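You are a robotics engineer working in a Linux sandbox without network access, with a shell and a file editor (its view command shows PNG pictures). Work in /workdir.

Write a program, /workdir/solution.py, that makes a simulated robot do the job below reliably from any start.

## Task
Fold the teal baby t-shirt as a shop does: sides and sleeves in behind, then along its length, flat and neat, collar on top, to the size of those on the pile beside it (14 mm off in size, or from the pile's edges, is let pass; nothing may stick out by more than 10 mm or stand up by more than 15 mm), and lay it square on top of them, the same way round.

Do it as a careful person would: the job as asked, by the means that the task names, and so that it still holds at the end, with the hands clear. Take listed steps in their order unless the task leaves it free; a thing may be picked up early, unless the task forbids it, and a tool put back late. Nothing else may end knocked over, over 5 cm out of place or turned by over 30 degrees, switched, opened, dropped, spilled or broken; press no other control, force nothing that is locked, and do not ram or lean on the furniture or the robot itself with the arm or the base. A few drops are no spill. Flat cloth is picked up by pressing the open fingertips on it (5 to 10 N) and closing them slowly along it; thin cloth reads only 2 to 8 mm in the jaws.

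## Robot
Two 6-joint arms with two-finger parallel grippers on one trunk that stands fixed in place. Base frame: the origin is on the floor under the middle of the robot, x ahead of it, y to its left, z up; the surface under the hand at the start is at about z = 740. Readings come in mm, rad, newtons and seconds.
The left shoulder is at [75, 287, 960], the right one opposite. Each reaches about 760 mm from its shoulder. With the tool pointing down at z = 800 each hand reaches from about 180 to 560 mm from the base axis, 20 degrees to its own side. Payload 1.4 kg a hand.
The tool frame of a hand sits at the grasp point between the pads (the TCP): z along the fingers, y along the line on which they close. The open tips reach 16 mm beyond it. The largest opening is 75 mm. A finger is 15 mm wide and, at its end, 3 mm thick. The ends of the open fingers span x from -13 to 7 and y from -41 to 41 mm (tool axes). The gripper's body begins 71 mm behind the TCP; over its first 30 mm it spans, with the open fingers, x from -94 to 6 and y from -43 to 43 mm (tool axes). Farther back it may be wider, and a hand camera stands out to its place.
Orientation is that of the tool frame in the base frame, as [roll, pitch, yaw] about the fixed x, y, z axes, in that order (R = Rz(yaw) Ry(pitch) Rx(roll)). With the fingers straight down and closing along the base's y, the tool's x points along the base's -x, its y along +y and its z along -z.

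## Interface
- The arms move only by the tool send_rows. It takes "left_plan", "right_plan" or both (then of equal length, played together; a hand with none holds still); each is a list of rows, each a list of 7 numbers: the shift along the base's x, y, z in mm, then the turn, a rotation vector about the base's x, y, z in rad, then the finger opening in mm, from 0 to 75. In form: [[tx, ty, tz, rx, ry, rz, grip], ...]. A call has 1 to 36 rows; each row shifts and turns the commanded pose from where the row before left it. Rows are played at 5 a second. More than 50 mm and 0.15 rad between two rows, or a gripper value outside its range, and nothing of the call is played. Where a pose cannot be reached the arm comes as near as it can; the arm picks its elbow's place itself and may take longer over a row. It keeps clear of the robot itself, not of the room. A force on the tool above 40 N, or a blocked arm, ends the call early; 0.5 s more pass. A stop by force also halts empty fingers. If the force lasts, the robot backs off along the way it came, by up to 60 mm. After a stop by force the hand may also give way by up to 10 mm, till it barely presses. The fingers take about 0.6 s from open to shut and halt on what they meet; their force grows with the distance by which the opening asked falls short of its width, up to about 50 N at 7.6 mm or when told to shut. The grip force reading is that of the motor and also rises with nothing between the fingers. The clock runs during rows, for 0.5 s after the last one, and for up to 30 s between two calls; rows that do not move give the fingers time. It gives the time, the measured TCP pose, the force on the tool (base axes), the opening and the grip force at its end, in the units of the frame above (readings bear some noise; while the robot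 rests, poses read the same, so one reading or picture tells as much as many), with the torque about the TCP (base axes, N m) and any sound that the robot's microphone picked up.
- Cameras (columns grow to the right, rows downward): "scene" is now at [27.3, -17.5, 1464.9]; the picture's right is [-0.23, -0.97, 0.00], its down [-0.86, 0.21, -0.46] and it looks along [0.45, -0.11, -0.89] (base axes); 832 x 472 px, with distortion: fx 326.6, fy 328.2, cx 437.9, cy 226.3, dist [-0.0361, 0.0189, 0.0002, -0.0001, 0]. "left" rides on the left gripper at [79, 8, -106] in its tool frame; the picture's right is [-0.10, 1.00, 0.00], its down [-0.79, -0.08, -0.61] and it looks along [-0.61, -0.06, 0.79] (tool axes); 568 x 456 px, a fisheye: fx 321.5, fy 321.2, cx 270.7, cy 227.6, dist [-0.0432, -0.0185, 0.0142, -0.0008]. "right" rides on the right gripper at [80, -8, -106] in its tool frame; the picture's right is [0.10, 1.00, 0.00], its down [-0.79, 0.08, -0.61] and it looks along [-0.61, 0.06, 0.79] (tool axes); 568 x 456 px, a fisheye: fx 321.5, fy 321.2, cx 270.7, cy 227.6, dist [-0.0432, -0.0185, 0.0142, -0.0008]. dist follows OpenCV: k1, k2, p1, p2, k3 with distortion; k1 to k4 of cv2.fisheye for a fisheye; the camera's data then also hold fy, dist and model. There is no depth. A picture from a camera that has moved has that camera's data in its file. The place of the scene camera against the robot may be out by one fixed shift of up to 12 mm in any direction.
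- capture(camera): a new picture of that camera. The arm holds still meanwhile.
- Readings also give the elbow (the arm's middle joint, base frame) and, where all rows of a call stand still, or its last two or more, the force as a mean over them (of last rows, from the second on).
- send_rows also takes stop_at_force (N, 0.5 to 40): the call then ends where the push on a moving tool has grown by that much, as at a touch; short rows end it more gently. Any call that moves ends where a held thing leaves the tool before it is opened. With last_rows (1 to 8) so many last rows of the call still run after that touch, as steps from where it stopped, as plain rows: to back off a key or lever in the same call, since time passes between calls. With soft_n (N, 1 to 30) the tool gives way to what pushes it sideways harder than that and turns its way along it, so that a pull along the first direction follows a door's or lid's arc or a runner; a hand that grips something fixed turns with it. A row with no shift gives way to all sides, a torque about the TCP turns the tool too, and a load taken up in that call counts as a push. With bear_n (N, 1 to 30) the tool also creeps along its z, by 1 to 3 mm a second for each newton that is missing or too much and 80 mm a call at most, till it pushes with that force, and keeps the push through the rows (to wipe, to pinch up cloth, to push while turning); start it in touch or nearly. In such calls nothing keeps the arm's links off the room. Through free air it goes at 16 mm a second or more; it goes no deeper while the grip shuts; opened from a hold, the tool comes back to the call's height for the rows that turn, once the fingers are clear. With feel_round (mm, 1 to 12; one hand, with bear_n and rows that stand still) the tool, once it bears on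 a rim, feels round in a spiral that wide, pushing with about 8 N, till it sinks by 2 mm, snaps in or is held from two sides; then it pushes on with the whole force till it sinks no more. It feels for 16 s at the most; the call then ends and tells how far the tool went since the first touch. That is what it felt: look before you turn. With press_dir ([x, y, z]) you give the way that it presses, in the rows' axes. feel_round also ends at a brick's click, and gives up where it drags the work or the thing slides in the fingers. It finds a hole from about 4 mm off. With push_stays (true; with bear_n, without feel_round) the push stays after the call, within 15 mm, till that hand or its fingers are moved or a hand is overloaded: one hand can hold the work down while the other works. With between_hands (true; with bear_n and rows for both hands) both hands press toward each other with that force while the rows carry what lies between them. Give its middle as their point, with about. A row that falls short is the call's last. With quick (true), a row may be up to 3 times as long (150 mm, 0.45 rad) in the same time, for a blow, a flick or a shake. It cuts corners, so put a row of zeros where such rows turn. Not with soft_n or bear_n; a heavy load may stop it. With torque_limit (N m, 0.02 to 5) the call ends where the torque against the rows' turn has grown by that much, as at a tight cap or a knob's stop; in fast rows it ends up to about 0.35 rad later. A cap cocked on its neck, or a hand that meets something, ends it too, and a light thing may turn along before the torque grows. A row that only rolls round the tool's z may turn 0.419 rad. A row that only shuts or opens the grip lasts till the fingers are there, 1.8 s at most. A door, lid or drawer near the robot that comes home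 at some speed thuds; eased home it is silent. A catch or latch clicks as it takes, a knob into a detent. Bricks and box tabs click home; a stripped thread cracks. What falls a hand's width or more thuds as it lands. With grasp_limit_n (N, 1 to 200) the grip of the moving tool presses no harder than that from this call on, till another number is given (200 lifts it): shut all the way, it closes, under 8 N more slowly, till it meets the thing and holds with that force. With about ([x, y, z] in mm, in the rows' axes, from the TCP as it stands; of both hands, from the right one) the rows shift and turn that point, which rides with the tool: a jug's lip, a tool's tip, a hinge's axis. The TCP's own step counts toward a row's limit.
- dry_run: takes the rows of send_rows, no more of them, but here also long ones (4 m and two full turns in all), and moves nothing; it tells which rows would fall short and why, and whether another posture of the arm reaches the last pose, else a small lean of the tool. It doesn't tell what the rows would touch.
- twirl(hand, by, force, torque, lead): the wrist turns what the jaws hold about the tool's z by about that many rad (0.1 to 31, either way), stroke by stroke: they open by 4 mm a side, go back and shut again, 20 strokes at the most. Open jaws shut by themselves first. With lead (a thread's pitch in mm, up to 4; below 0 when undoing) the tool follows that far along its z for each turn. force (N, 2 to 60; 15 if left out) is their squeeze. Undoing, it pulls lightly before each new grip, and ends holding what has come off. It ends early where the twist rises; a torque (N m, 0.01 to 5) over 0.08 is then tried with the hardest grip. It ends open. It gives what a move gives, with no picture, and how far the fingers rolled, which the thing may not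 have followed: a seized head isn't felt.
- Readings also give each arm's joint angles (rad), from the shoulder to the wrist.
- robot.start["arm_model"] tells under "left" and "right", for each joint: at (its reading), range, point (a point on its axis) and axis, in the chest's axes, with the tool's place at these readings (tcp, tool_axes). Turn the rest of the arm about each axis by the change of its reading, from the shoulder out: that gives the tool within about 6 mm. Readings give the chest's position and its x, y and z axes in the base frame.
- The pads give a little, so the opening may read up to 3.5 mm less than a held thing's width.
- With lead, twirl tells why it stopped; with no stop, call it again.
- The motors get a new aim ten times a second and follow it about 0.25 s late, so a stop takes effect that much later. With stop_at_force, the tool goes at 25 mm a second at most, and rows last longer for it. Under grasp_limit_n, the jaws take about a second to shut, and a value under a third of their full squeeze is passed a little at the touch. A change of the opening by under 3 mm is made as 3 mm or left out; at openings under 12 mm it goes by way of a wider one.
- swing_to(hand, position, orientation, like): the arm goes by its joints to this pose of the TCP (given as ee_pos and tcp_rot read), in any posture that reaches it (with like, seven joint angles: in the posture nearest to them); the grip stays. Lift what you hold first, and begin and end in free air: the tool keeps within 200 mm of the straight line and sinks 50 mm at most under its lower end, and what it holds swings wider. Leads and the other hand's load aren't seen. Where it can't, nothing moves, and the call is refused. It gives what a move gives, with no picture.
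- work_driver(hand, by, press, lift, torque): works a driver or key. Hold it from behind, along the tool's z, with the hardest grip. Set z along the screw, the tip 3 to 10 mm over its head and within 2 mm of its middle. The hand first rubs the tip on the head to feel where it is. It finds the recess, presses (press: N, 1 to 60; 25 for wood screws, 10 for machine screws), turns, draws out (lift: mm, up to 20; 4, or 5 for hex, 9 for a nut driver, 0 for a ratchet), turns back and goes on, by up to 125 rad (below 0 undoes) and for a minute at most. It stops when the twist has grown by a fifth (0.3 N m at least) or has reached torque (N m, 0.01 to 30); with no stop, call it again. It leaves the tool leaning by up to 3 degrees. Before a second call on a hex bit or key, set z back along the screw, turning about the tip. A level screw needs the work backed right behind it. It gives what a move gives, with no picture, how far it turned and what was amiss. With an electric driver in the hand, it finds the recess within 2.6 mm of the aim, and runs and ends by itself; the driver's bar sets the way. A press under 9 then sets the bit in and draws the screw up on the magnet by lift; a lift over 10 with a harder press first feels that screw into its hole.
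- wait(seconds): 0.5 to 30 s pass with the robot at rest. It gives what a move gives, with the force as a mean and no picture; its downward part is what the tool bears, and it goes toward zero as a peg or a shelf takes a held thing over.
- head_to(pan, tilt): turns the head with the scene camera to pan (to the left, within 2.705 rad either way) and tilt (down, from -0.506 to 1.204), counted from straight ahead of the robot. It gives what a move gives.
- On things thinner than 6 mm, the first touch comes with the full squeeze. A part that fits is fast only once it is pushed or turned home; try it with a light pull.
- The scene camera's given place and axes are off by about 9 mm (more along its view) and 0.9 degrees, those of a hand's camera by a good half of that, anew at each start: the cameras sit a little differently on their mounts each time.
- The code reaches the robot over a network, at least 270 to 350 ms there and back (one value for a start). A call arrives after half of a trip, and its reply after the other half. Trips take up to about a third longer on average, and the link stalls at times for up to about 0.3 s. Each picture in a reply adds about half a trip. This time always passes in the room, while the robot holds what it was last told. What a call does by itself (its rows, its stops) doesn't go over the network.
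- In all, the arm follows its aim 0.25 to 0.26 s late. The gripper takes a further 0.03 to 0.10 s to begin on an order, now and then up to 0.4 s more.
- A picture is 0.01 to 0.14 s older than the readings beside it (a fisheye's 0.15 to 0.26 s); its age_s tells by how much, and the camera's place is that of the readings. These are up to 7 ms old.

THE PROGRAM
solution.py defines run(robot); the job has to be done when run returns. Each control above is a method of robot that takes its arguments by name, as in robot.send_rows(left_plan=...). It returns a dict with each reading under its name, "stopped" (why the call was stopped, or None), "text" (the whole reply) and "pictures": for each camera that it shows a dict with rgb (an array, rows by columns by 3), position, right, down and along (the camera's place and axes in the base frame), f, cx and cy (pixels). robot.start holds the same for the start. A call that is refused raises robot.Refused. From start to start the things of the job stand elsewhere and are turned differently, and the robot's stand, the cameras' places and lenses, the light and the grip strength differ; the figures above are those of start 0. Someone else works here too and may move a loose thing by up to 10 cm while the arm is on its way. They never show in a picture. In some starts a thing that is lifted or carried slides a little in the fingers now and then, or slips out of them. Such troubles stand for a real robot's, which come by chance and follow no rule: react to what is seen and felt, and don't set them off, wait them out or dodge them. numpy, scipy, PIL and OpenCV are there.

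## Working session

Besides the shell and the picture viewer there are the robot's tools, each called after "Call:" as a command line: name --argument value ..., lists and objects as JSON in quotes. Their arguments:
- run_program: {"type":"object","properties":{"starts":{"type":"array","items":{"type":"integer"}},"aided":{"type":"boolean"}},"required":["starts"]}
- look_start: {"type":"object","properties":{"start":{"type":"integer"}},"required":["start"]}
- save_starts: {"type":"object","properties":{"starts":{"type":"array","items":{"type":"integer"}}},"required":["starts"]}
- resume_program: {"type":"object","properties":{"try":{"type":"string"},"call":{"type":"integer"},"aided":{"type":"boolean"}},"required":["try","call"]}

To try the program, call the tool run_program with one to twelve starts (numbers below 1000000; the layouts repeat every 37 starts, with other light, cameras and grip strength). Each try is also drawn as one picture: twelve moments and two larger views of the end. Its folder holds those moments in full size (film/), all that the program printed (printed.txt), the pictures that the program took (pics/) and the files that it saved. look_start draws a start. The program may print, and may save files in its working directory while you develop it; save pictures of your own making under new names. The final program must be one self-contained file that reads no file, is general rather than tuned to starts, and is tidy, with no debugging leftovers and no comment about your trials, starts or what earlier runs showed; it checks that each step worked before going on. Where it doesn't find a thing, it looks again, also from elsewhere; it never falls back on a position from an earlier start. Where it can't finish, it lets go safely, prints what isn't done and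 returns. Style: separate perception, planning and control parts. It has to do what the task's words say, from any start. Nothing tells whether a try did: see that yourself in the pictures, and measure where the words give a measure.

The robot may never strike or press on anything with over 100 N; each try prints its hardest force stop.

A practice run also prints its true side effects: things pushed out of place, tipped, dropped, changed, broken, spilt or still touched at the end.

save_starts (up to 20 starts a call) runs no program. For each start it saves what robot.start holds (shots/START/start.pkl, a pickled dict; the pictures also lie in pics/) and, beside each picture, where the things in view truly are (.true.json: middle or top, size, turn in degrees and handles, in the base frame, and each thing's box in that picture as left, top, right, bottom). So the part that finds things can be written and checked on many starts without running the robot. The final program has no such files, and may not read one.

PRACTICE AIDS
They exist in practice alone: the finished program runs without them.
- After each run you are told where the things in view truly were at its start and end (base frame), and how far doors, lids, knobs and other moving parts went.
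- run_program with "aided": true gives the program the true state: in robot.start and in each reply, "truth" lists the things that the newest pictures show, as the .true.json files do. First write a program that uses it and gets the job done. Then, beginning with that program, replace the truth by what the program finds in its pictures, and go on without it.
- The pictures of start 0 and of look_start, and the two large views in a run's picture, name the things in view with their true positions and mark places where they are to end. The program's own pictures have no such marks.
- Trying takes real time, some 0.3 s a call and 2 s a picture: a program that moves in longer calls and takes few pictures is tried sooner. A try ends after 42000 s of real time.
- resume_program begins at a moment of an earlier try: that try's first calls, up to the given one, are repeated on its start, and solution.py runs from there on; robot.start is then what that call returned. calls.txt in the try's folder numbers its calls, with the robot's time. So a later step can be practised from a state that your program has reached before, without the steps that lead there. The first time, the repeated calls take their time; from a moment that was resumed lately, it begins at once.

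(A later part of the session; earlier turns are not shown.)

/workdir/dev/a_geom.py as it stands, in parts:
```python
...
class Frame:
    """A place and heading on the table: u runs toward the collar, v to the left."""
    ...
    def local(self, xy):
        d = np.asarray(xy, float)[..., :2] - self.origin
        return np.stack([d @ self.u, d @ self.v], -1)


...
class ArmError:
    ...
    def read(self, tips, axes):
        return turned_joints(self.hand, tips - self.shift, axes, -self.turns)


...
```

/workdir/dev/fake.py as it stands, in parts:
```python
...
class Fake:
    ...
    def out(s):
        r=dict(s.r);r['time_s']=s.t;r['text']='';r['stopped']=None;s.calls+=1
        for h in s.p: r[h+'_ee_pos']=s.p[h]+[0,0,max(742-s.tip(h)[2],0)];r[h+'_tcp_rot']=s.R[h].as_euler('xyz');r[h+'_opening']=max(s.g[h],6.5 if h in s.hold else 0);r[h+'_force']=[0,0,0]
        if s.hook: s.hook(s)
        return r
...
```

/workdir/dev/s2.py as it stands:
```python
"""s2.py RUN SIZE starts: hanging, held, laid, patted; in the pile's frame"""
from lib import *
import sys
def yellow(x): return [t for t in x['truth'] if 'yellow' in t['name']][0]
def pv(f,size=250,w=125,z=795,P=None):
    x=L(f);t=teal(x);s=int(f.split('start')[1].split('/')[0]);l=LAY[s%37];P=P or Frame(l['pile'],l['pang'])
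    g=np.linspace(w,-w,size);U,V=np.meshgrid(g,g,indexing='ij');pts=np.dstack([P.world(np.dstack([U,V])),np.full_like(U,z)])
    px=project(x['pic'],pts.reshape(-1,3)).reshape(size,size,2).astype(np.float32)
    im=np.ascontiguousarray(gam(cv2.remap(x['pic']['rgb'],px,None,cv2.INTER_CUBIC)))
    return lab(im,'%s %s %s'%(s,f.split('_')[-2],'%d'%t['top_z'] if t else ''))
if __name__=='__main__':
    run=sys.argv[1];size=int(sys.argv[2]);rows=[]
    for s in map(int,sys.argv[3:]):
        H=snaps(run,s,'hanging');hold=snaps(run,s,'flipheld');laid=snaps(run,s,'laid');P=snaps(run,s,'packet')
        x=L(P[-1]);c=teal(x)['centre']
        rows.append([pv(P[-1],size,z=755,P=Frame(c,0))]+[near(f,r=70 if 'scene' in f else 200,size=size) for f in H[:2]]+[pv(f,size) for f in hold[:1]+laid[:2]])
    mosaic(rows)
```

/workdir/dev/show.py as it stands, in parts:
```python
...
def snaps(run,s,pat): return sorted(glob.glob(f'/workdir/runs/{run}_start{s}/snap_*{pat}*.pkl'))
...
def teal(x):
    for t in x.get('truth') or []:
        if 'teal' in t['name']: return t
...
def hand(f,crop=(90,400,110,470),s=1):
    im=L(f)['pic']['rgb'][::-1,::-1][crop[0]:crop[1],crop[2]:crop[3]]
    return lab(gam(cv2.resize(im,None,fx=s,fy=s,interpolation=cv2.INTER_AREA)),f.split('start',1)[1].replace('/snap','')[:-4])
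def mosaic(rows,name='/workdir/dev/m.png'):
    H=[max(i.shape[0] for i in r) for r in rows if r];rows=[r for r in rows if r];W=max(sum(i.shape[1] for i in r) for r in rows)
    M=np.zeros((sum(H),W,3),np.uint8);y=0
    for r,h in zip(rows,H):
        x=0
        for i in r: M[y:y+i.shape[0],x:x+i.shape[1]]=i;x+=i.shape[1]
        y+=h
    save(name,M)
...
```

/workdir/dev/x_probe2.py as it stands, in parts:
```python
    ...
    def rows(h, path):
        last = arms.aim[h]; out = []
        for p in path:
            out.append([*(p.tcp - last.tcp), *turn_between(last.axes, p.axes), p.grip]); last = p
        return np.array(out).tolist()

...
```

View /workdir/dev/m.png

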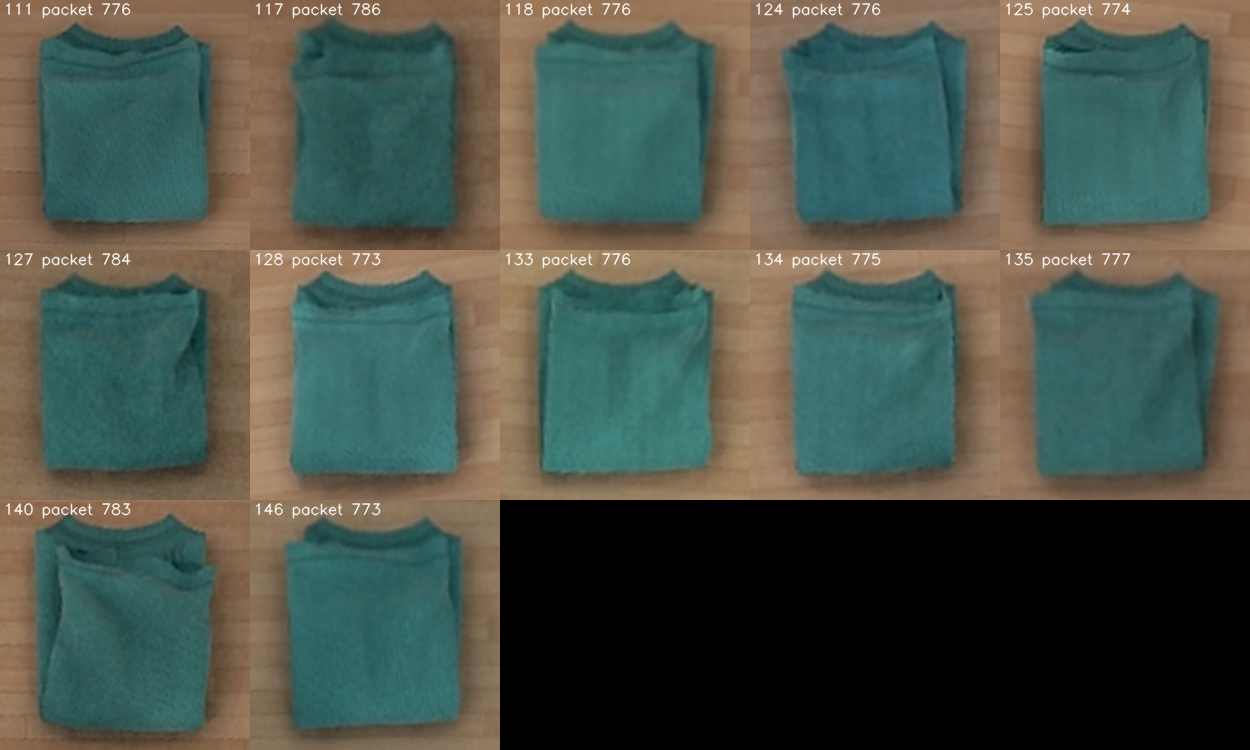

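```bash
cd /workdir/dev; export OMP_NUM_THREADS=1; sed -n '/FOLDED right/,/^PACKET/p' ../runs/036_start140/log.txt | cut -c1-230; cat > s14.py <<'E'
"""s14.py SIZE RUN:START... : hem fold: strip, drawn, held, packet"""
from s4 import *
size=int(sys.argv[1]);rows=[]
for a in sys.argv[2:]:
    run,s=a.split(':');r=[]
    fs=[snaps(run,s,'_locate')[-1],snaps(run,s,'_drawn')[-1],snaps(run,s,'_hemheld')[-1],snaps(run,s,'_packet')[0]]
    for f in fs:
        t=teal(L(f)) or teal(L(fs[-1]))
        r.append(pv(f,size,200,750,Frame(np.array(t['neck'][:2])-[150,0],0)))
    rows.append(r)
mosaic(rows)
E
python3 s14.py 340 036:140 036:133 036:124 036:135
```

```text
FOLDED right [72.4 74.4] max 77.6
   TRUE locate [[416, -17, 747], 770, [574, -19, 742]] pile [434, 357, -6]
locate [-0.1 -0. ] 0.3 100
 t165.0 w2375 n22 |l tip [238 37 771] err [0.5 1.2 0.5] r[0 0 0] F [-1 1 3] op 31.7 |r tip [244 -81 778] err [ 2.3 -2.9 6.9] r[ 0 -0 -0] F [-1 1 3] op 31.7 
   TRUE hover [[416, -17, 747], 770, [574, -19, 742]] pile [434, 357, -6]
unmoved is_teal 100 472
 t167.4 w2387 n5 |l tip [238 38 755] err [ 0.7 1.3 -0 ] r[0 0 0] F [-1 -1 3] op 31.7 |r tip [244 -81 761] err [ 2.1 -3  6.5] r[ 0 -0 0] F [ 1 2 -0] op 31.7 
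 t170.6 w2451 n20 stop |l tip [240 32 743] err [ 3 -4.1 15.9] r[-1 -0 -0] F [0 1 3] op 31.7 touch
touch left True -2.1 skid 5.0 12
 t173.9 w2549 n20 stop |r tip [243 -81 747] err [ 1.2 -3.4 19.8] r[ 0 -0 -0] F [1 0 3] op 31.7 touch
touch right True 1.8 skid 3.6 12
 t177.0 w2652 n12 bear |l tip [252 28 745] err [ 2 -8.1 1.2] r[-2 -1 0] F [-6 4 9] op 4.2 |r tip [256 -71 744] err [1 6.2 0.6] r[ 1 -0 -0] F [-3 -1 10] op 1.6 
PINCH left 0 4.2 yaw -90 lean 31 tilt 4 open 32.0 z 4.9
PINCH right 0 1.6 yaw 90 lean 31 tilt 4 open 32.0 z 4.3
 t178.8 w2718 n4 |r tip [244 -76 767] err [0.9 1.5 2.1] r[ 0 -0 0] F [ 1 -0 -3] op 35.9 
 t180.4 w2767 n5 |r tip [243 -77 758] err [-0.2 0.4 2.6] r[-0 0 0] F [ 0 -1 2] op 35.9 
 t183.6 w2864 n20 stop |r tip [243 -76 745] err [-0.5 1.3 18 ] r[-0 0 0] F [ 1 -1 3] op 35.6 touch
touch right True 0.0 skid 1.4 12
 t186.7 w2949 n12 bear |r tip [258 -73 744] err [0.1 4.7 0.3] r[ 2 0 -0] F [-5 -2 13] op 1.6 
PINCH right 1 1.6 yaw 90 lean 31 tilt 4 open 36.0 z 4.0
 t188.7 w2999 n4 |r tip [244 -78 766] err [-0.1 -0.7 0.8] r[ 0 -0 -0] F [ 1 0 -3] op 39.5 
 t190.3 w3035 n5 |r tip [244 -78 758] err [-0.2 -0.1 2.8] r[ 0 -0 -0] F [ 0 -2 4] op 39.5 
 t193.4 w3114 n20 stop |r tip [243 -78 745] err [-0.7 -0.3 17.9] r[ 0 0 -0] F [-3 -2 6] op 39.5 touch
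touch right True -0.1 skid 0.8 12
 t196.6 w3224 n13 bear |r tip [263 -72 744] err [2.6 5.1 0.4] r[ 1 -1 -1] F [-3 -2 13] op 1.0 
PINCH right 2 1.0 yaw 90 lean 31 tilt 4 open 40.0 z 4.1
 t198.5 w3283 n4 |r tip [246 -78 768] err [ 0.6 -0.2 2.5] r[ 0 -1 0] F [ 2 1 -3] op 44.2 
AGAIN the fingers get no hold of the cloth
 t200.0 w3323 n4 |l tip [253 25 752] err [ 3.3 -11.4  7.6] r[-3 -1 -0] F [ 1 -2 -3] op 24.4 |r tip [246 -78 772] err [ 0.5 -0.4 1.1] r[ 0 -1 0] F [ 0 -1 -4] op 44.2 
 t201.4 w3350 n4 |l tip [253 25 798] err [ 2.6 -11.6  7.8] r[-3 -1 -0] F [-1 0 -4] op 24.4 |r tip [246 -78 818] err [ 1.2 -0  1.6] r[ 0 -1 0] F [ 1 -1 -3] op 44.2 
 t206.5 w3365 n21 |l tip [269 412 972] err [ 3.6 -8.2 7.4] r[ 2 -2 -0] F [-3 -1 -3] op 40.6 |r tip [ 200 -220 988] err [ 2.4 -0.4 2.5] r[-1 -0 0] F [ 1 -0 -2] op 40.3 
   TRUE locate [[416, -18, 747], 770, [572, -17, 742]] pile [434, 357, -6]
locate [ 0.3 -4.9] 1.3 82
 t212.8 w3387 n23 |l tip [247 21 778] err [ 4.9 -10  7.5] r[-2 -1 0] F [2 0 3] op 32.5 |r tip [254 -74 772] err [ 2.6 -1.2 1.4] r[-0 -1 -1] F [-0 0 2] op 37.2 
   TRUE hover [[416, -18, 747], 770, [572, -17, 742]] pile [434, 357, -6]
unmoved is_teal 100 423
 t215.2 w3415 n5 |l tip [245 21 762] err [ 3.1 -9.7 7.2] r[-2 -1 0] F [-0 1 3] op 32.5 |r tip [252 -75 757] err [ 0.8 -1.8 2.1] r[-1 -1 -1] F [0 2 1] op 37.2 
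 t219.1 w3498 n20 stop |l tip [247 20 745] err [ 4.7 -11  18.3] r[-3 -1 0] F [0 0 3] op 32.5 touch
touch left True 0.3 skid 11.9 9
 t220.6 w3527 n4 |l tip [246 20 785] err [-1.1 -0.3 -0 ] r[ 0 -0 -0] F [-2 3 2] op 32.5 
 t222.2 w3536 n5 |l tip [240 32 755] err [-1.8 1.1 0.4] r[0 1 0] F [0 0 3] op 32.5 
 t225.0 w3591 n20 stop |l tip [243 29 745] err [ 0.5 -2 18.4] r[-1 0 0] F [-0 -1 -0] op 32.5 touch
touch left True 0.4 skid 2.1 6
 t227.9 w3668 n20 stop |r tip [252 -75 746] err [ 0.9 -2 18.5] r[-1 -0 -1] F [1 2 3] op 37.2 touch
touch right True 0.5 skid 2.2 9
 t231.1 w3776 n13 bear |l tip [256 22 744] err [ 1 -9  0.6] r[-2 -0 -0] F [-4 3 10] op 3.4 |r tip [269 -65 744] err [ 2.2 8.5 -0.1] r[ 2 -0 0] F [-5 -4 13] op 1.8 
PINCH left 0 3.4 yaw -91 lean 33 tilt 4 open 32.0 z 4.4
PINCH right 0 1.8 yaw 89 lean 33 tilt 4 open 37.0 z 3.7
 t233.0 w3844 n4 |r tip [253 -71 765] err [ 0  1.8 -0.6] r[0 0 0] F [ 0 -1 -4] op 40.8 
 t234.6 w3896 n5 |r tip [252 -72 756] err [-0.7 1  0.4] r[0 0 0] F [ 1 -1 3] op 40.8 
 t237.5 w3997 n20 stop |r tip [251 -73 745] err [-1.5 0.5 17.6] r[0 0 0] F [ 2 -1 4] op 40.8 touch
touch right True -0.4 skid 1.6 9
 t240.8 w4108 n13 bear |r tip [272 -68 745] err [2.5 5.7 1 ] r[ 2 -0 0] F [-4 -2 6] op 0.0 
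PINCH right 1 0.0 yaw 89 lean 33 tilt 4 open 41.0 z 4.8
 t242.7 w4167 n4 |r tip [255 -73 767] err [1.8 0.4 1.6] r[ 0 -1 0] F [ 2 1 -4] op 44.5 
 t244.4 w4220 n5 |r tip [255 -74 758] err [ 1.5 -1.2 2.3] r[-0 -0 0] F [-1 -1 3] op 44.5 
 t247.3 w4308 n20 stop |r tip [254 -74 746] err [ 0.5 -0.9 18.3] r[-0 -0 0] F [0 1 2] op 44.5 touch
touch right True 0.3 skid 1.0 9
 t250.7 w4417 n14 bear |r tip [274 -66 744] err [2.2 7.7 0.3] r[ 2 0 -0] F [-3 -2 7] op 1.8 
PINCH right 2 1.8 yaw 89 lean 33 tilt 4 open 45.0 z 4.1
 t253.3 w4502 n7 |l tip [266 21 871] err [ 2.5 -11.3  7.1] r[-3 -1 0] F [ 0 -2 -2] op 3.1 |r tip [284 -76 864] err [ 2.8 -0.6 -0.3] r[-0 -0 -0] F [-2 0 -2] op 1.8 
   TRUE drawn [[397, -18, 774], 886, [545, -15, 742]] pile [434, 357, -6]
follow drawn [-26.9   0.7] 0.2 100
 t257.8 w4637 n13 |l tip [499 25 778] err [ 1.1 -12  9.4] r[-3 -0 1] F [-8 3 1] op 3.1 |r tip [481 -76 772] err [ 2.7 -1.5 2.6] r[-0 -1 -0] F [-7 -2 -1] op 1.8 
 t259.1 w4680 n3 |l tip [498 35 766] err [ 0.6 -12.2  6.7] r[-3 -0 0] F [ 8 -3 -1] op 3.1 |r tip [478 -75 768] err [ 3 -1.7 1.9] r[-0 -1 -0] F [2 1 1] op 1.8 
   TRUE hemheld [[445, -17, 753], 782, [545, -15, 742]] pile [434, 357, -6]
 t266.1 w4781 n28 |l tip [268 409 973] err [ 3.2 -10.7  8.3] r[ 1 -3 -1] F [-1 0 -2] op 40.3 |r tip [ 200 -220 987] err [ 2.1 -0  2.5] r[0 0 0] F [ 1 -0 -2] op 40.3 
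   TRUE packet [[445, -18, 753], 783, [545, -15, 742]] pile [434, 357, -6]
PACKET [455.9 -20.4] -0.2 [184.  158.7]
```

View /workdir/dev/m.png

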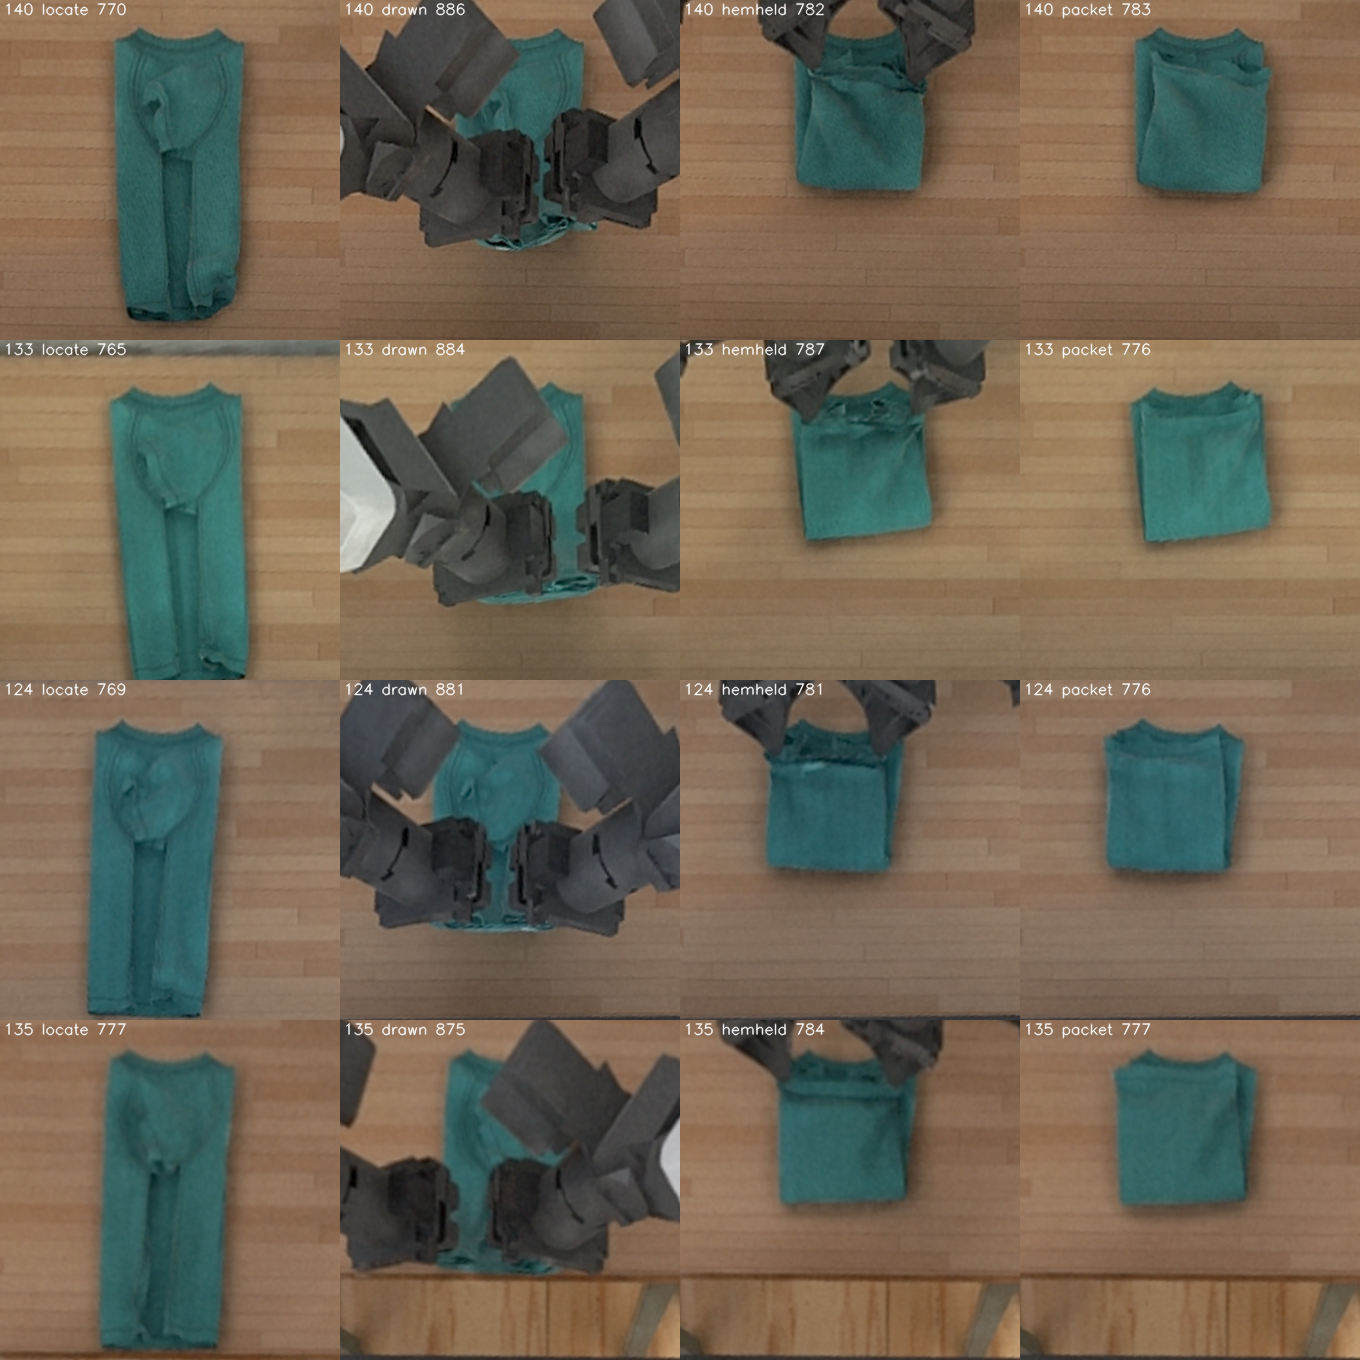

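```bash
cd /workdir/dev; cat > t25.py <<'E'
"""free-air error at the park pose, against what happened to that hand since its own last stop"""
import re,glob,sys,numpy as np
f=lambda s:np.array([float(x) for x in re.findall(r'-?\d+\.?\d*',s)])
G={}
for run in sys.argv[1:]:
  for d in sorted(glob.glob(f'/workdir/runs/{run}_start*')):
    try: L=open(d+'/log.txt').read().split('\n')
    except: continue
    st={h:dict(own=0,after_bear=0,bear=None,idle=0) for h in 'lr'}
    for l in L:
        if not l.startswith(' t'): continue
        segs={s[0]:f(s) for s in l.split('|')[1:]};stop=l.rstrip().endswith('touch') or 'STOP' in l
        for h in 'lr':
            s=st[h]
            if h in segs:
                if stop: s.update(own=1,after_bear=0,bear=None,idle=0)
                elif 'bear' in l.split('|')[0]: s['bear']=segs[h][3:6]
                v=segs[h]
                if v[2]>950 and abs(v[1])>200 and s['bear'] is not None and not stop:
                    G.setdefault((h,min(s['after_bear'],1),min(s['idle'],1)),[]).append(np.r_[v[3:6],s['bear']]);s['bear']=None
            elif s['bear'] is not None:
                s['idle']+=1;s['after_bear']+=stop
for k,v in sorted(G.items()):
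    v=np.array(v);print(k,len(v),'park err',v[:,:3].mean(0).round(1),'+-',v[:,:3].std(0).round(1),'slope on bear err',[round(np.polyfit(v[:,3+i],v[:,i],1)[0],2) for i in range(3)] if len(v)>3 else v.round())
E
python3 t25.py 030 031 032 033 034 035 036; grep -c "^PINCH" ../runs/03[3-6]_start*/log.txt | sed 's/.*runs.//; s/.log.txt//' | tr '\n' ' '
```

```text
('l', 0, 0) 540 park err [ 0.2 -0.2  0. ] +- [1.3 1.5 2.6] slope on bear err [np.float64(0.02), np.float64(0.04), np.float64(-0.13)]
('l', 0, 1) 36 park err [-0.4  0.1  0.6] +- [1.1 1.2 1.7] slope on bear err [np.float64(0.04), np.float64(-0.06), np.float64(-0.11)]
('l', 1, 1) 21 park err [ 2.  -5.3  3. ] +- [1.5 4.2 3.6] slope on bear err [np.float64(0.14), np.float64(0.49), np.float64(-0.27)]
('r', 0, 0) 292 park err [ 0.6  0.4 -0.8] +- [1.9 1.5 2.9] slope on bear err [np.float64(0.18), np.float64(-0.02), np.float64(0.2)]
('r', 0, 1) 10 park err [-0.4 -0.7 -0.3] +- [1.6 1.3 1.6] slope on bear err [np.float64(0.01), np.float64(-0.18), np.float64(0.59)]
('r', 1, 1) 17 park err [1.8 3.3 5.7] +- [2.  3.6 0.9] slope on bear err [np.float64(1.09), np.float64(0.95), np.float64(-0.3)]
033_start0:14 033_start1:7 033_start11:9 033_start14:7 033_start16:8 033_start2:9 033_start24:7 033_start27:4 033_start30:10 033_start5:7 033_start8:7 033_start9:7 034_start2:7 034_start27:7 034_start30:9 034_start38:7 034_start41:7 034_start42:7 034_start46:7 034_start47:7 034_start48:7 034_start53:7 034_start63:7 034_start72:7 035_start109:7 035_start43:11 035_start49:7 035_start52:7 035_start54:7 035_start55:7 035_start59:7 035_start60:7 035_start75:7 035_start83:7 035_start85:8 035_start90:9 036_start111:9 036_start117:9 036_start118:7 036_start124:7 036_start125:7 036_start127:7 036_start128:7 036_start133:7 036_start134:7 036_start135:9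 036_start140:15 036_start146:7 
```

```bash
cd /workdir/dev; export OMP_NUM_THREADS=1; cat > t26.py <<'E'
"""hem pinches"""
import re,glob,sys,numpy as np
for run in sys.argv[1:]:
  for d in sorted(glob.glob(f'/workdir/runs/{run}_start*')):
    try: log=open(d+'/log.txt').read()
    except: continue
    if 'FOLDED right' not in log: continue
    part=log.split('FOLDED right')[-1].split('PACKET')[0]
    P=re.findall(r'^PINCH (\w)\w+ (\d) ([\d.]+) yaw \S+ lean (\S+) tilt \S+ open (\S+)',part,re.M)
    print(run,'%3s'%d.split('start')[1],' '.join('%s%s:%s(%s,%s)'%(a,b,c,e,o[:-2]) for a,b,c,e,o in P))
E
python3 t26.py 033 034 035 036; ls ../runs/036_start140 | grep shut | tr '\n' ' '
```

```text
033   0 l0:3.1(30,32) r0:2.0(30,32) r1:1.3(30,36) r2:2.2(30,40)
033   1 l0:2.2(30,32) r0:4.2(30,32)
033  11 l0:1.9(30,32) r0:2.1(30,34) l1:1.9(30,36) r1:1.9(30,38)
033  14 l0:3.0(30,32) r0:3.4(30,32)
033  16 l0:2.1(30,32) r0:2.7(30,33) l1:2.1(30,36)
033   2 l0:2.6(41,33) r0:3.2(20,32)
033  24 l0:4.2(30,32) r0:3.2(30,32)
033  27 
033  30 l0:4.0(30,32) r0:2.6(30,32)
033   5 l0:2.7(30,32) r0:2.7(30,33)
033   8 l0:2.9(30,32) r0:2.9(30,33)
033   9 l0:4.9(30,32) r0:5.7(30,33)
034   2 l0:2.9(28,33) r0:2.6(32,32)
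034  27 l0:3.0(30,32) r0:3.8(30,32)
034  30 l0:2.6(30,32) r0:2.9(30,32)
034  38 l0:3.5(30,32) r0:2.7(30,32)
034  41 l0:3.1(30,32) r0:2.5(30,32)
034  42 l0:2.2(30,32) r0:3.8(30,32)
034  46 l0:2.8(30,32) r0:3.9(30,32)
034  47 l0:2.4(30,32) r0:2.4(31,32)
034  48 l0:2.7(30,32) r0:4.2(30,32)
034  53 l0:2.9(31,32) r0:3.1(31,33)
034  63 l0:2.5(30,32) r0:3.7(30,33)
034  72 l0:3.4(30,32) r0:3.2(30,32)
035 109 l0:5.8(30,32) r0:2.7(30,32)
035  43 l0:1.5(41,32) r0:4.2(20,32) l1:1.8(41,36) l2:0.0(41,40) l0:2.8(30,32) r0:3.5(41,32)
035  49 l0:2.8(30,32) r0:2.8(30,32)
035  52 l0:3.4(30,32) r0:2.8(30,32)
035  54 l0:2.6(30,32) r0:3.9(30,32)
035  55 l0:3.1(30,32) r0:2.8(30,32)
035  59 l0:2.5(29,32) r0:2.9(30,32)
035  60 l0:3.1(30,32) r0:2.6(30,32)
035  75 l0:2.9(30,32) r0:3.2(30,32)
035  83 l0:3.4(30,32) r0:2.9(30,32)
035  85 l0:2.5(30,32) r0:2.1(30,32) r1:3.1(30,36)
035  90 l0:1.9(31,32) r0:2.9(31,32) l1:0.0(31,36) l2:1.7(31,40)
036 111 l0:4.2(31,32) r0:3.1(31,33)
036 117 l0:2.0(30,32) r0:2.5(30,32) l1:0.0(30,36) l2:2.0(30,40)
036 118 l0:3.4(30,32) r0:2.9(30,32)
036 124 l0:2.6(30,32) r0:2.4(30,32)
036 125 l0:4.4(31,32) r0:3.7(31,32)
036 127 l0:2.4(32,32) r0:2.7(32,32)
036 128 l0:2.9(30,32) r0:3.4(30,32)
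036 133 l0:4.0(30,32) r0:2.4(30,32)
036 134 l0:2.2(30,32) r0:2.4(30,32)
036 135 l0:2.9(30,32) r0:3.1(30,32)
036 140 l0:4.2(31,32) r0:1.6(31,32) r1:1.6(31,36) r2:1.0(31,40) l0:3.4(33,32) r0:1.8(33,37) r1:0.0(33,41) r2:1.8(33,45)
036 146 l0:2.3(31,32) r0:2.3(31,32)
snap_26_shut_left.pkl snap_32_shut_right.pkl snap_33_shut_right.pkl snap_34_shut_right.pkl snap_37_shut_right.pkl snap_38_shut_right.pkl snap_39_shut_right.pkl snap_48_shut_left.pkl snap_53_shut_left.pkl 
```

```bash
cd /workdir/dev; export OMP_NUM_THREADS=1; cat > s15.py <<'E'
from s4 import *
ims=[]
for run,s in (('036',140),('036',117),('035',90),('035',43),('035',85),('033',11),('033',16),('033',0)):
    n0=int(snaps(run,s,'_folded')[1].split('snap_')[1][:2]);n1=int(snaps(run,s,'_packet')[0].split('snap_')[1][:2])
    for f in [f for f in snaps(run,s,'shut') if n0<int(f.split('snap_')[1][:2])<n1][:2]:
        x=L(f);h='left' if 'left' in f else 'right'
        im=hand(f,(120,340,150,430),1.2);cv2.putText(im,'%.1f'%x['reading'][h+'_opening'],(5,40),0,.7,(255,255,0),2);ims.append(im)
mosaic([ims[k:k+4] for k in range(0,len(ims),4)])
E
python3 s15.py
```

```text
(no output)
```

View /workdir/dev/m.png

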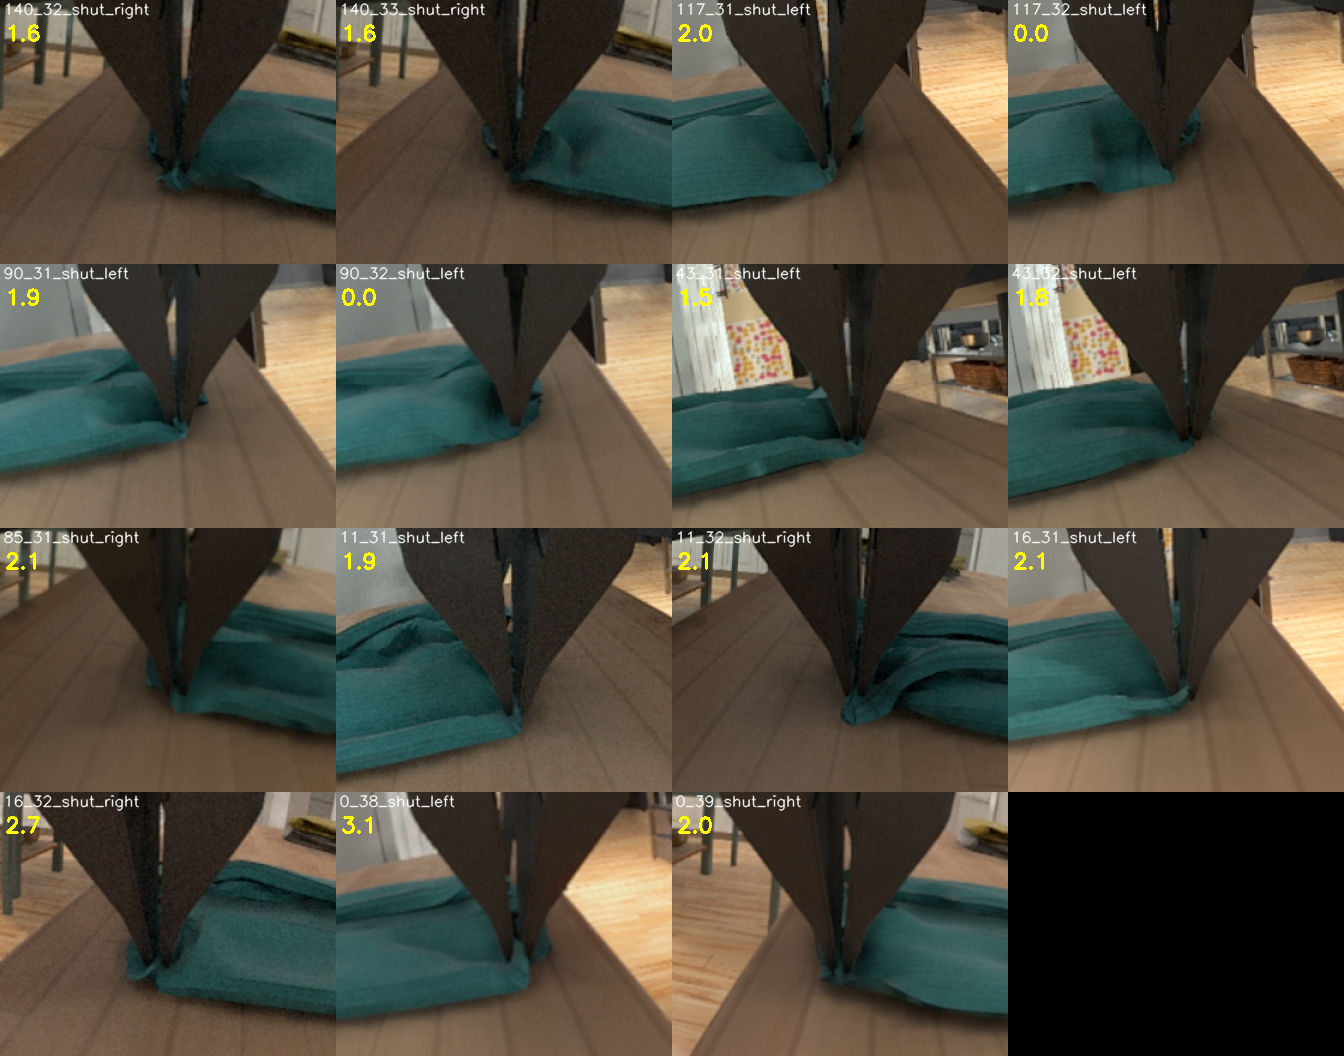

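```bash
cd /workdir/dev; export OMP_NUM_THREADS=1; cat > t27.py <<'E'
"""where the hem comes to lie, sideways"""
from s4 import *
import re
f=lambda s:np.array([float(x) for x in re.findall(r'-?\d+\.?\d*',s)])
R=[]
for run in sys.argv[1:]:
  for d in sorted(glob.glob(f'/workdir/runs/{run}_start*')):
    if not os.path.isdir(d): continue
    s=int(d.split('start')[1]);log=open(d+'/log.txt').read()
    if 'PACKET' not in log or 'FOLDED right' not in log: continue
    part=log.split('FOLDED right')[-1].split('PACKET')[0].split('\n')
    if sum(l.startswith('PINCH') for l in part)!=2: continue
    t0=teal(L(snaps(run,s,'_locate')[-1]));t2=teal(L(snaps(run,s,'_packet')[0]))
    hem0=np.array(t0['own_corners'])[:2,:2].mean(0);n0=np.array(t0['neck'][:2]);c0=np.array(t0['corners'])[:,:2]
    near=c0[np.argsort(c0[:,0])[:2]].mean(0);a=np.arctan2(*(n0-near)[::-1]);F=Frame(n0,a);F2=Frame(t2['neck'][:2],a)
    def tips(l): return {x[0]:f(x)[:6] for x in l.split('|')[1:]}
    pin=tips([l for l in part if 'bear' in l][-1]);k=[i for i,l in enumerate(part) if 'TRUE hemheld' in l][0]
    end={}
    for l in part[:k]:
        if l.startswith(' t'): end.update(tips(l))
    p=[F.local(pin[h][:2])[1] for h in 'lr'];pa=[F.local(pin[h][:2]-pin[h][3:5])[1] for h in 'lr'];e=[F2.local(end[h][:2])[1] for h in 'lr']
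    c2=F2.local(np.array(t2['corners'])[:,:2]);fold=c2[np.argsort(c2[:,0])[:2],1].mean()
    own=F2.local(np.array(t2['own_corners'])[:2,:2])[:,1].mean();own0=F.local(hem0)[1]
    dr=f([l for l in part if l.startswith('follow drawn')][0]);true_shift=F.local(t2['neck'][:2])
    R.append((int(run),s,np.mean(pa),np.mean(p),np.mean(e),own0,own,own-own0,fold,dr[1],dr[2],true_shift[1],n0[1]))
    print('%d %3d aimed %5.1f pinched %5.1f end %5.1f | hem0 %5.1f hem %5.1f moved %5.1f fold %5.1f | seen shift %5.1f turn %4.1f true %5.1f y %4.0f'%R[-1])
R=np.array(R)
for run in np.unique(R[:,0]): print(run,R[R[:,0]==run,2:].mean(0).round(1),R[R[:,0]==run,2:].std(0).round(1))
y=R[:,7];X={'1':1+0*y,'end-pinch':R[:,4]-R[:,3],'y':R[:,12]/100}
A=np.stack(list(X.values()),1);c=np.linalg.lstsq(A,y,rcond=None)[0];r=y-A@c;se=np.sqrt(np.diag(np.linalg.inv(A.T@A))*(r@r)/(len(y)-len(c)))
print(' '.join('%s %.2f(%.2f)'%z for z in zip(X,c,se)),'rms %.1f'%r.std())
E
python3 t27.py 034 035 036; for d in ../runs/03[3-6]_start*; do sed '/FOLDED right/,$d' $d/log.txt | grep -E "^PINCH" | awk -v d=${d##*runs/} '{s=s" "substr($2,1,1) $3":"$4; if($3>0) r=1} END{if(r) print d,s}'; done
```

```text
34   2 aimed  -4.1 pinched  -6.2 end   3.8 | hem0  -8.6 hem  -1.2 moved   7.5 fold  -1.4 | seen shift  -5.1 turn  1.3 true   1.2 y  -56
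34  27 aimed  -3.1 pinched  -6.1 end   1.9 | hem0   0.0 hem   4.2 moved   4.2 fold   0.9 | seen shift  -6.0 turn -0.3 true  -8.8 y  -42
34  30 aimed   0.4 pinched   1.1 end   6.4 | hem0   5.0 hem  10.5 moved   5.5 fold   1.0 | seen shift   7.4 turn  0.6 true   8.6 y   42
34  38 aimed  -0.1 pinched  -0.3 end   2.0 | hem0   0.3 hem   4.7 moved   4.4 fold   2.4 | seen shift   1.5 turn -1.6 true  -8.2 y   46
34  41 aimed  -0.6 pinched  -2.6 end   6.7 | hem0   0.0 hem  10.7 moved  10.7 fold   3.2 | seen shift   5.3 turn  0.3 true   4.9 y    9
34  42 aimed   1.6 pinched   3.1 end  -0.2 | hem0  -1.7 hem  -4.6 moved  -2.9 fold   5.9 | seen shift   9.1 turn -1.7 true   2.4 y  117
34  46 aimed  -1.3 pinched  -3.8 end  -0.4 | hem0   1.8 hem  -0.6 moved  -2.4 fold   1.8 | seen shift   5.2 turn -1.3 true  -3.1 y   30
34  47 aimed  -1.0 pinched  -3.1 end   6.0 | hem0   0.0 hem   9.6 moved   9.6 fold   3.2 | seen shift   5.5 turn -1.2 true  -2.8 y   76
34  48 aimed  -0.1 pinched  -0.5 end   4.3 | hem0   6.9 hem   4.1 moved  -2.7 fold   3.0 | seen shift   7.2 turn -1.5 true  -2.6 y  -34
34  53 aimed   1.0 pinched   1.4 end   6.1 | hem0  -1.3 hem   7.7 moved   9.0 fold   4.6 | seen shift   7.2 turn -1.5 true  -1.0 y   94
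34  63 aimed   3.1 pinched   2.2 end  -0.8 | hem0  -5.4 hem  -6.7 moved  -1.3 fold  -7.4 | seen shift -10.8 turn  1.9 true   2.9 y   47
34  72 aimed  -2.7 pinched  -3.3 end   3.0 | hem0   4.0 hem   5.3 moved   1.3 fold  -0.1 | seen shift   4.8 turn -0.5 true   1.5 y  -67
35 109 aimed  -1.4 pinched  -2.0 end   0.2 | hem0   1.4 hem  -1.4 moved  -2.9 fold  -1.9 | seen shift  -5.1 turn -0.7 true  -8.5 y  -50
35  49 aimed   0.2 pinched  -0.1 end   1.3 | hem0   2.5 hem   8.2 moved   5.7 fold   0.7 | seen shift   3.6 turn -0.4 true   1.0 y   66
35  52 aimed  -2.6 pinched  -4.4 end  -1.9 | hem0  -1.8 hem   0.6 moved   2.5 fold  -3.7 | seen shift   0.2 turn  1.0 true   4.9 y  -67
35  54 aimed   2.4 pinched   2.2 end   6.1 | hem0   1.5 hem   8.7 moved   7.3 fold  11.6 | seen shift  15.6 turn -0.7 true   9.5 y  -22
35  55 aimed  -1.6 pinched  -2.9 end   1.3 | hem0  -0.4 hem   6.0 moved   6.4 fold   5.5 | seen shift   3.8 turn -0.6 true   0.4 y   54
35  59 aimed  -1.9 pinched  -3.7 end  -9.6 | hem0   2.8 hem  -9.9 moved -12.8 fold  -9.2 | seen shift -13.6 turn  1.7 true  -1.9 y  -65
35  60 aimed   2.0 pinched   3.6 end  -4.2 | hem0   1.5 hem   1.9 moved   0.4 fold  -5.2 | seen shift   0.9 turn  1.9 true  15.0 y   42
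35  75 aimed  -2.9 pinched  -3.0 end   1.4 | hem0   2.1 hem   5.7 moved   3.6 fold   2.0 | seen shift   5.2 turn -0.8 true  -0.5 y   37
35  83 aimed  -3.1 pinched  -4.4 end  -0.3 | hem0   4.0 hem   7.7 moved   3.7 fold  -4.0 | seen shift   2.7 turn  0.1 true   2.1 y   18
36 111 aimed  -2.3 pinched  -3.8 end   8.0 | hem0   0.6 hem  11.3 moved  10.7 fold  -1.4 | seen shift  -4.1 turn  0.4 true  -3.8 y  -40
36 118 aimed  -1.9 pinched  -2.3 end  -0.7 | hem0   8.5 hem   8.1 moved  -0.4 fold   2.9 | seen shift  10.3 turn -2.0 true  -0.3 y   58
36 124 aimed  -0.1 pinched  -0.4 end  13.8 | hem0   0.3 hem  24.3 moved  24.0 fold   4.2 | seen shift  11.4 turn -0.2 true   6.7 y  -15
36 125 aimed  -3.0 pinched  -5.9 end   9.7 | hem0   2.6 hem  13.8 moved  11.2 fold   5.3 | seen shift   0.8 turn -2.1 true -15.0 y  -43
36 127 aimed  -0.7 pinched  -0.4 end   2.7 | hem0   3.5 hem   5.5 moved   2.0 fold  -1.2 | seen shift  -0.5 turn  0.5 true   3.2 y   96
36 128 aimed   0.7 pinched   1.4 end   5.8 | hem0   2.2 hem   4.5 moved   2.3 fold   3.0 | seen shift   6.3 turn -0.8 true   0.9 y  -27
36 133 aimed  -3.5 pinched  -5.4 end  -6.2 | hem0  -4.4 hem  -3.6 moved   0.8 fold  -6.9 | seen shift -17.2 turn  2.2 true  -3.1 y  -62
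36 134 aimed  -0.0 pinched   1.1 end   8.9 | hem0   5.5 hem  11.3 moved   5.8 fold   6.3 | seen shift  -3.4 turn -1.8 true -15.0 y   52
36 135 aimed   1.0 pinched   1.8 end   6.1 | hem0   3.8 hem  15.1 moved  11.3 fold  -1.8 | seen shift   8.6 turn -0.2 true   6.9 y   97
36 146 aimed  -3.9 pinched  -5.1 end   3.0 | hem0   2.3 hem  10.1 moved   7.8 fold  -8.2 | seen shift  -8.7 turn  1.7 true   1.1 y  -58
34.0 [-0.6 -1.5  3.2  0.1  3.6  3.6  1.4  2.6 -0.5 -0.4 21.8] [ 2.   3.   2.6  4.1  5.6  4.9  3.3  6.1  1.2  4.9 57.9]
35.0 [-1.  -1.6 -0.6  1.5  3.1  1.6 -0.5  1.5  0.2  2.4  1.4] [ 1.9  2.7  4.1  1.6  5.7  5.9  5.9  7.4  1.   6.4 49.9]
36.0 [-1.4 -1.9  5.1  2.5 10.1  7.6  0.2  0.4 -0.2 -1.8  5.8] [ 1.7  2.8  5.4  3.2  7.   6.9  4.7  8.7  1.4  7.4 60. ]
1 -0.62(0.96) end-pinch 1.03(0.14) y 3.26(1.26) rms 3.7
033_start0  l0:1.8 r0:2.0 l0:2.2 r0:0.2 l0:2.2 r0:2.0 r0:2.0 l0:0.9 l1:2.0
036_start140  l0:2.1 r0:2.1 r0:2.1 l0:0.0 l1:2.9
```

```bash
cd /workdir/dev; for s in 124 125 133 111; do echo "== $s"; sed -n '/FOLDED right/,/^PACKET/p' ../runs/036_start$s/log.txt | sed -n '/bear/,$p' | grep -v PINCH| cut -c1-200; done
```

```text
== 124
 t149.8 w1967 n12 bear |l tip [290 55 745] err [ 2 -6.4 1.2] r[-2 -0 -0] F [-5 2 10] op 2.6 |r tip [286 -44 745] err [1 5.5 0.9] r[ 2 -0 -0] F [-5 -1 7] op 2.4 
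 t151.9 w2028 n7 |l tip [259 62 864] err [ 0.5 -2.8 0.5] r[-1 -1 -0] F [ 2 -1 -3] op 2.6 |r tip [257 -49 866] err [1.7 1.5 1.7] r[ 0 -0 0] F [ 3 3 -2] op 2.4 
   TRUE drawn [[381, 7, 773], 881, [529, -1, 742]] pile [383, 371, 2]
follow drawn [-81.9  11.4] -0.2 100
 t156.1 w2177 n13 |l tip [492 70 772] err [ 2.4 -3  3.4] r[-1 -1 -0] F [-9 1 -0] op 2.6 |r tip [487 -44 772] err [2.1 1.9 3.3] r[ 0 -1 0] F [-8 -2 1] op 2.4 
 t157.3 w2244 n3 |l tip [488 72 767] err [ 0.7 -3.5 1.2] r[-1 -1 0] F [ 8 -4 -2] op 2.6 |r tip [485 -45 768] err [2.4 3.4 2.8] r[ 1 -1 0] F [-6 -1 -0] op 2.4 
   TRUE hemheld [[435, 10, 753], 781, [528, -3, 742]] pile [383, 371, 2]
 t164.8 w2374 n29 |l tip [265 420 965] err [-0 -0.1 0.2] r[ 0 -0 -0] F [-4 -3 -2] op 39.6 |r tip [ 198 -220 986] err [ 0 -0.3 1.1] r[0 0 0] F [ 0 -1 -2] op 39.6 
   TRUE packet [[436, 11, 752], 776, [528, -3, 742]] pile [383, 371, 2]
PACKET [443.9  12.4] -4.5 [172.7 162.4]
== 125
 t153.4 w2034 n12 bear |l tip [282 -39 745] err [ 2.4 -9.2 1.2] r[-2 -1 -0] F [-4 2 8] op 4.4 |r tip [ 292 -134 745] err [-1.8 3.4 0.8] r[1 1 0] F [-4 -2 13] op 3.7 
 t155.6 w2102 n7 |l tip [250 -34 864] err [ 1.3 -1.3 -0.2] r[-1 -0 -1] F [ 0 0 -4] op 3.7 |r tip [ 261 -143 866] err [-1.9 1.1 1.5] r[0 0 0] F [ 1 0 -2] op 3.7 
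   TRUE drawn [[375, -78, 772], 878, [523, -68, 742]] pile [468, 322, 11]
follow drawn [-88.1   0.8] -2.1 100
 t159.9 w2289 n13 |l tip [478 -6 770] err [ 2.8 -1.6 1.2] r[-0 -1 -0] F [-8 3 1] op 3.7 |r tip [ 487 -120 772] err [-1.7 -0.3 2.6] r[0 0 0] F [3 2 0] op 3.7 
   TRUE hemheld [[429, -72, 753], 785, [523, -68, 742]] pile [468, 322, 11]
 t166.9 w2408 n27 |l tip [266 419 964] err [ 0.6 -0.6 -1.2] r[-0 -1 -0] F [-4 -2 -3] op 40.0 |r tip [ 196 -221 987] err [-1.5 -0.8 1.6] r[1 1 0] F [ 1 0 -3] op 39.6 
   TRUE packet [[429, -71, 752], 774, [523, -68, 742]] pile [468, 322, 11]
PACKET [440.  -71.2] 7.2 [177.9 148.9]
== 133
 t178.4 w2378 n12 bear |l tip [253 -36 745] err [ 1.5 -8.6 1.3] r[-2 -1 -0] F [-3 1 7] op 4.0 |r tip [ 261 -134 745] err [1.6 5 0.9] r[ 2 -0 0] F [-4 -3 17] op 2.4 
 t180.7 w2460 n7 |l tip [255 -28 863] err [ 1.7 -2.4 -1.3] r[-0 -0 0] F [ 1 -1 -2] op 4.0 |r tip [ 263 -140 866] err [ 2.3 -0  1.5] r[ 0 -1 -0] F [-4 -0 -1] op 2.4 
   TRUE drawn [[380, -79, 774], 884, [528, -68, 742]] pile [381, 300, -20]
follow drawn [-53.6 -17.2] 2.2 100
 t185.7 w2643 n13 |l tip [481 -17 771] err [0.1 0 1.8] r[-0 -0 0] F [-7 3 1] op 3.7 |r tip [ 487 -134 774] err [-0.8 1.5 4.9] r[ 0 0 -0] F [-1 1 1] op 2.4 
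 t186.9 w2688 n3 |r tip [ 487 -136 768] err [-1.1 1.4 3.9] r[ 0 0 -0] F [-4 2 2] op 2.4 
   TRUE hemheld [[435, -77, 753], 787, [527, -68, 742]] pile [381, 300, -20]
 t195.5 w2832 n28 |l tip [264 420 966] err [-1.5 -0.3 0.7] r[ 0 -0 -0] F [2 1 1] op 39.8 |r tip [ 197 -220 987] err [-1 -0  2.2] r[0 0 0] F [-1 -1 -2] op 39.6 
   TRUE packet [[436, -77, 752], 776, [527, -68, 742]] pile [381, 300, -20]
PACKET [443.1 -77.6] 4.8 [174.4 152.3]
== 111
 t182.1 w2627 n12 bear |l tip [273  9 745] err [ 1.6 -7.9 1.5] r[-2 -0 -0] F [-2 0 7] op 4.2 |r tip [273 -89 745] err [-0.4 4.9 1.4] r[1 0 0] F [-2 -0 4] op 3.1 
 t184.2 w2704 n7 |l tip [259 17 866] err [ 3.9 -2.1 2.3] r[-1 -1 0] F [ 0 1 -2] op 4.2 |r tip [259 -95 865] err [1.8 1 1 ] r[ 0 -0 0] F [-0 0 -3] op 3.1 
   TRUE drawn [[383, -40, 774], 880, [531, -42, 742]] pile [490, 307, -7]
follow drawn [-65.6  -4.1] 0.4 100
 t188.5 w2838 n13 |l tip [489 23 772] err [ 0.6 -2.6 3.4] r[-1 -1 0] F [-4 0 1] op 4.2 |r tip [489 -93 773] err [-0.9 1.2 4 ] r[-0 0 0] F [1 2 1] op 3.1 
 t189.7 w2881 n3 |l tip [489 25 768] err [ 1.1 -2.7 2.8] r[-1 -1 0] F [ 1 -3 1] op 4.2 |r tip [490 -94 769] err [-1.6 1.4 4.2] r[0 0 0] F [-7 0 1] op 3.1 
   TRUE hemheld [[438, -39, 753], 783, [531, -42, 742]] pile [490, 307, -7]
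 t196.8 w2988 n28 |l tip [264 420 965] err [-0.6 0.1 -0.2] r[ 0 -0 -0] F [-3 -2 -3] op 40.5 |r tip [ 198 -220 986] err [-0.2 0.2 1.4] r[1 1 0] F [-1 -3 -4] op 40.3 
   TRUE packet [[439, -40, 752], 776, [530, -43, 742]] pile [490, 307, -7]
PACKET [447.9 -41.4] -0.6 [170.8 152.6]
```

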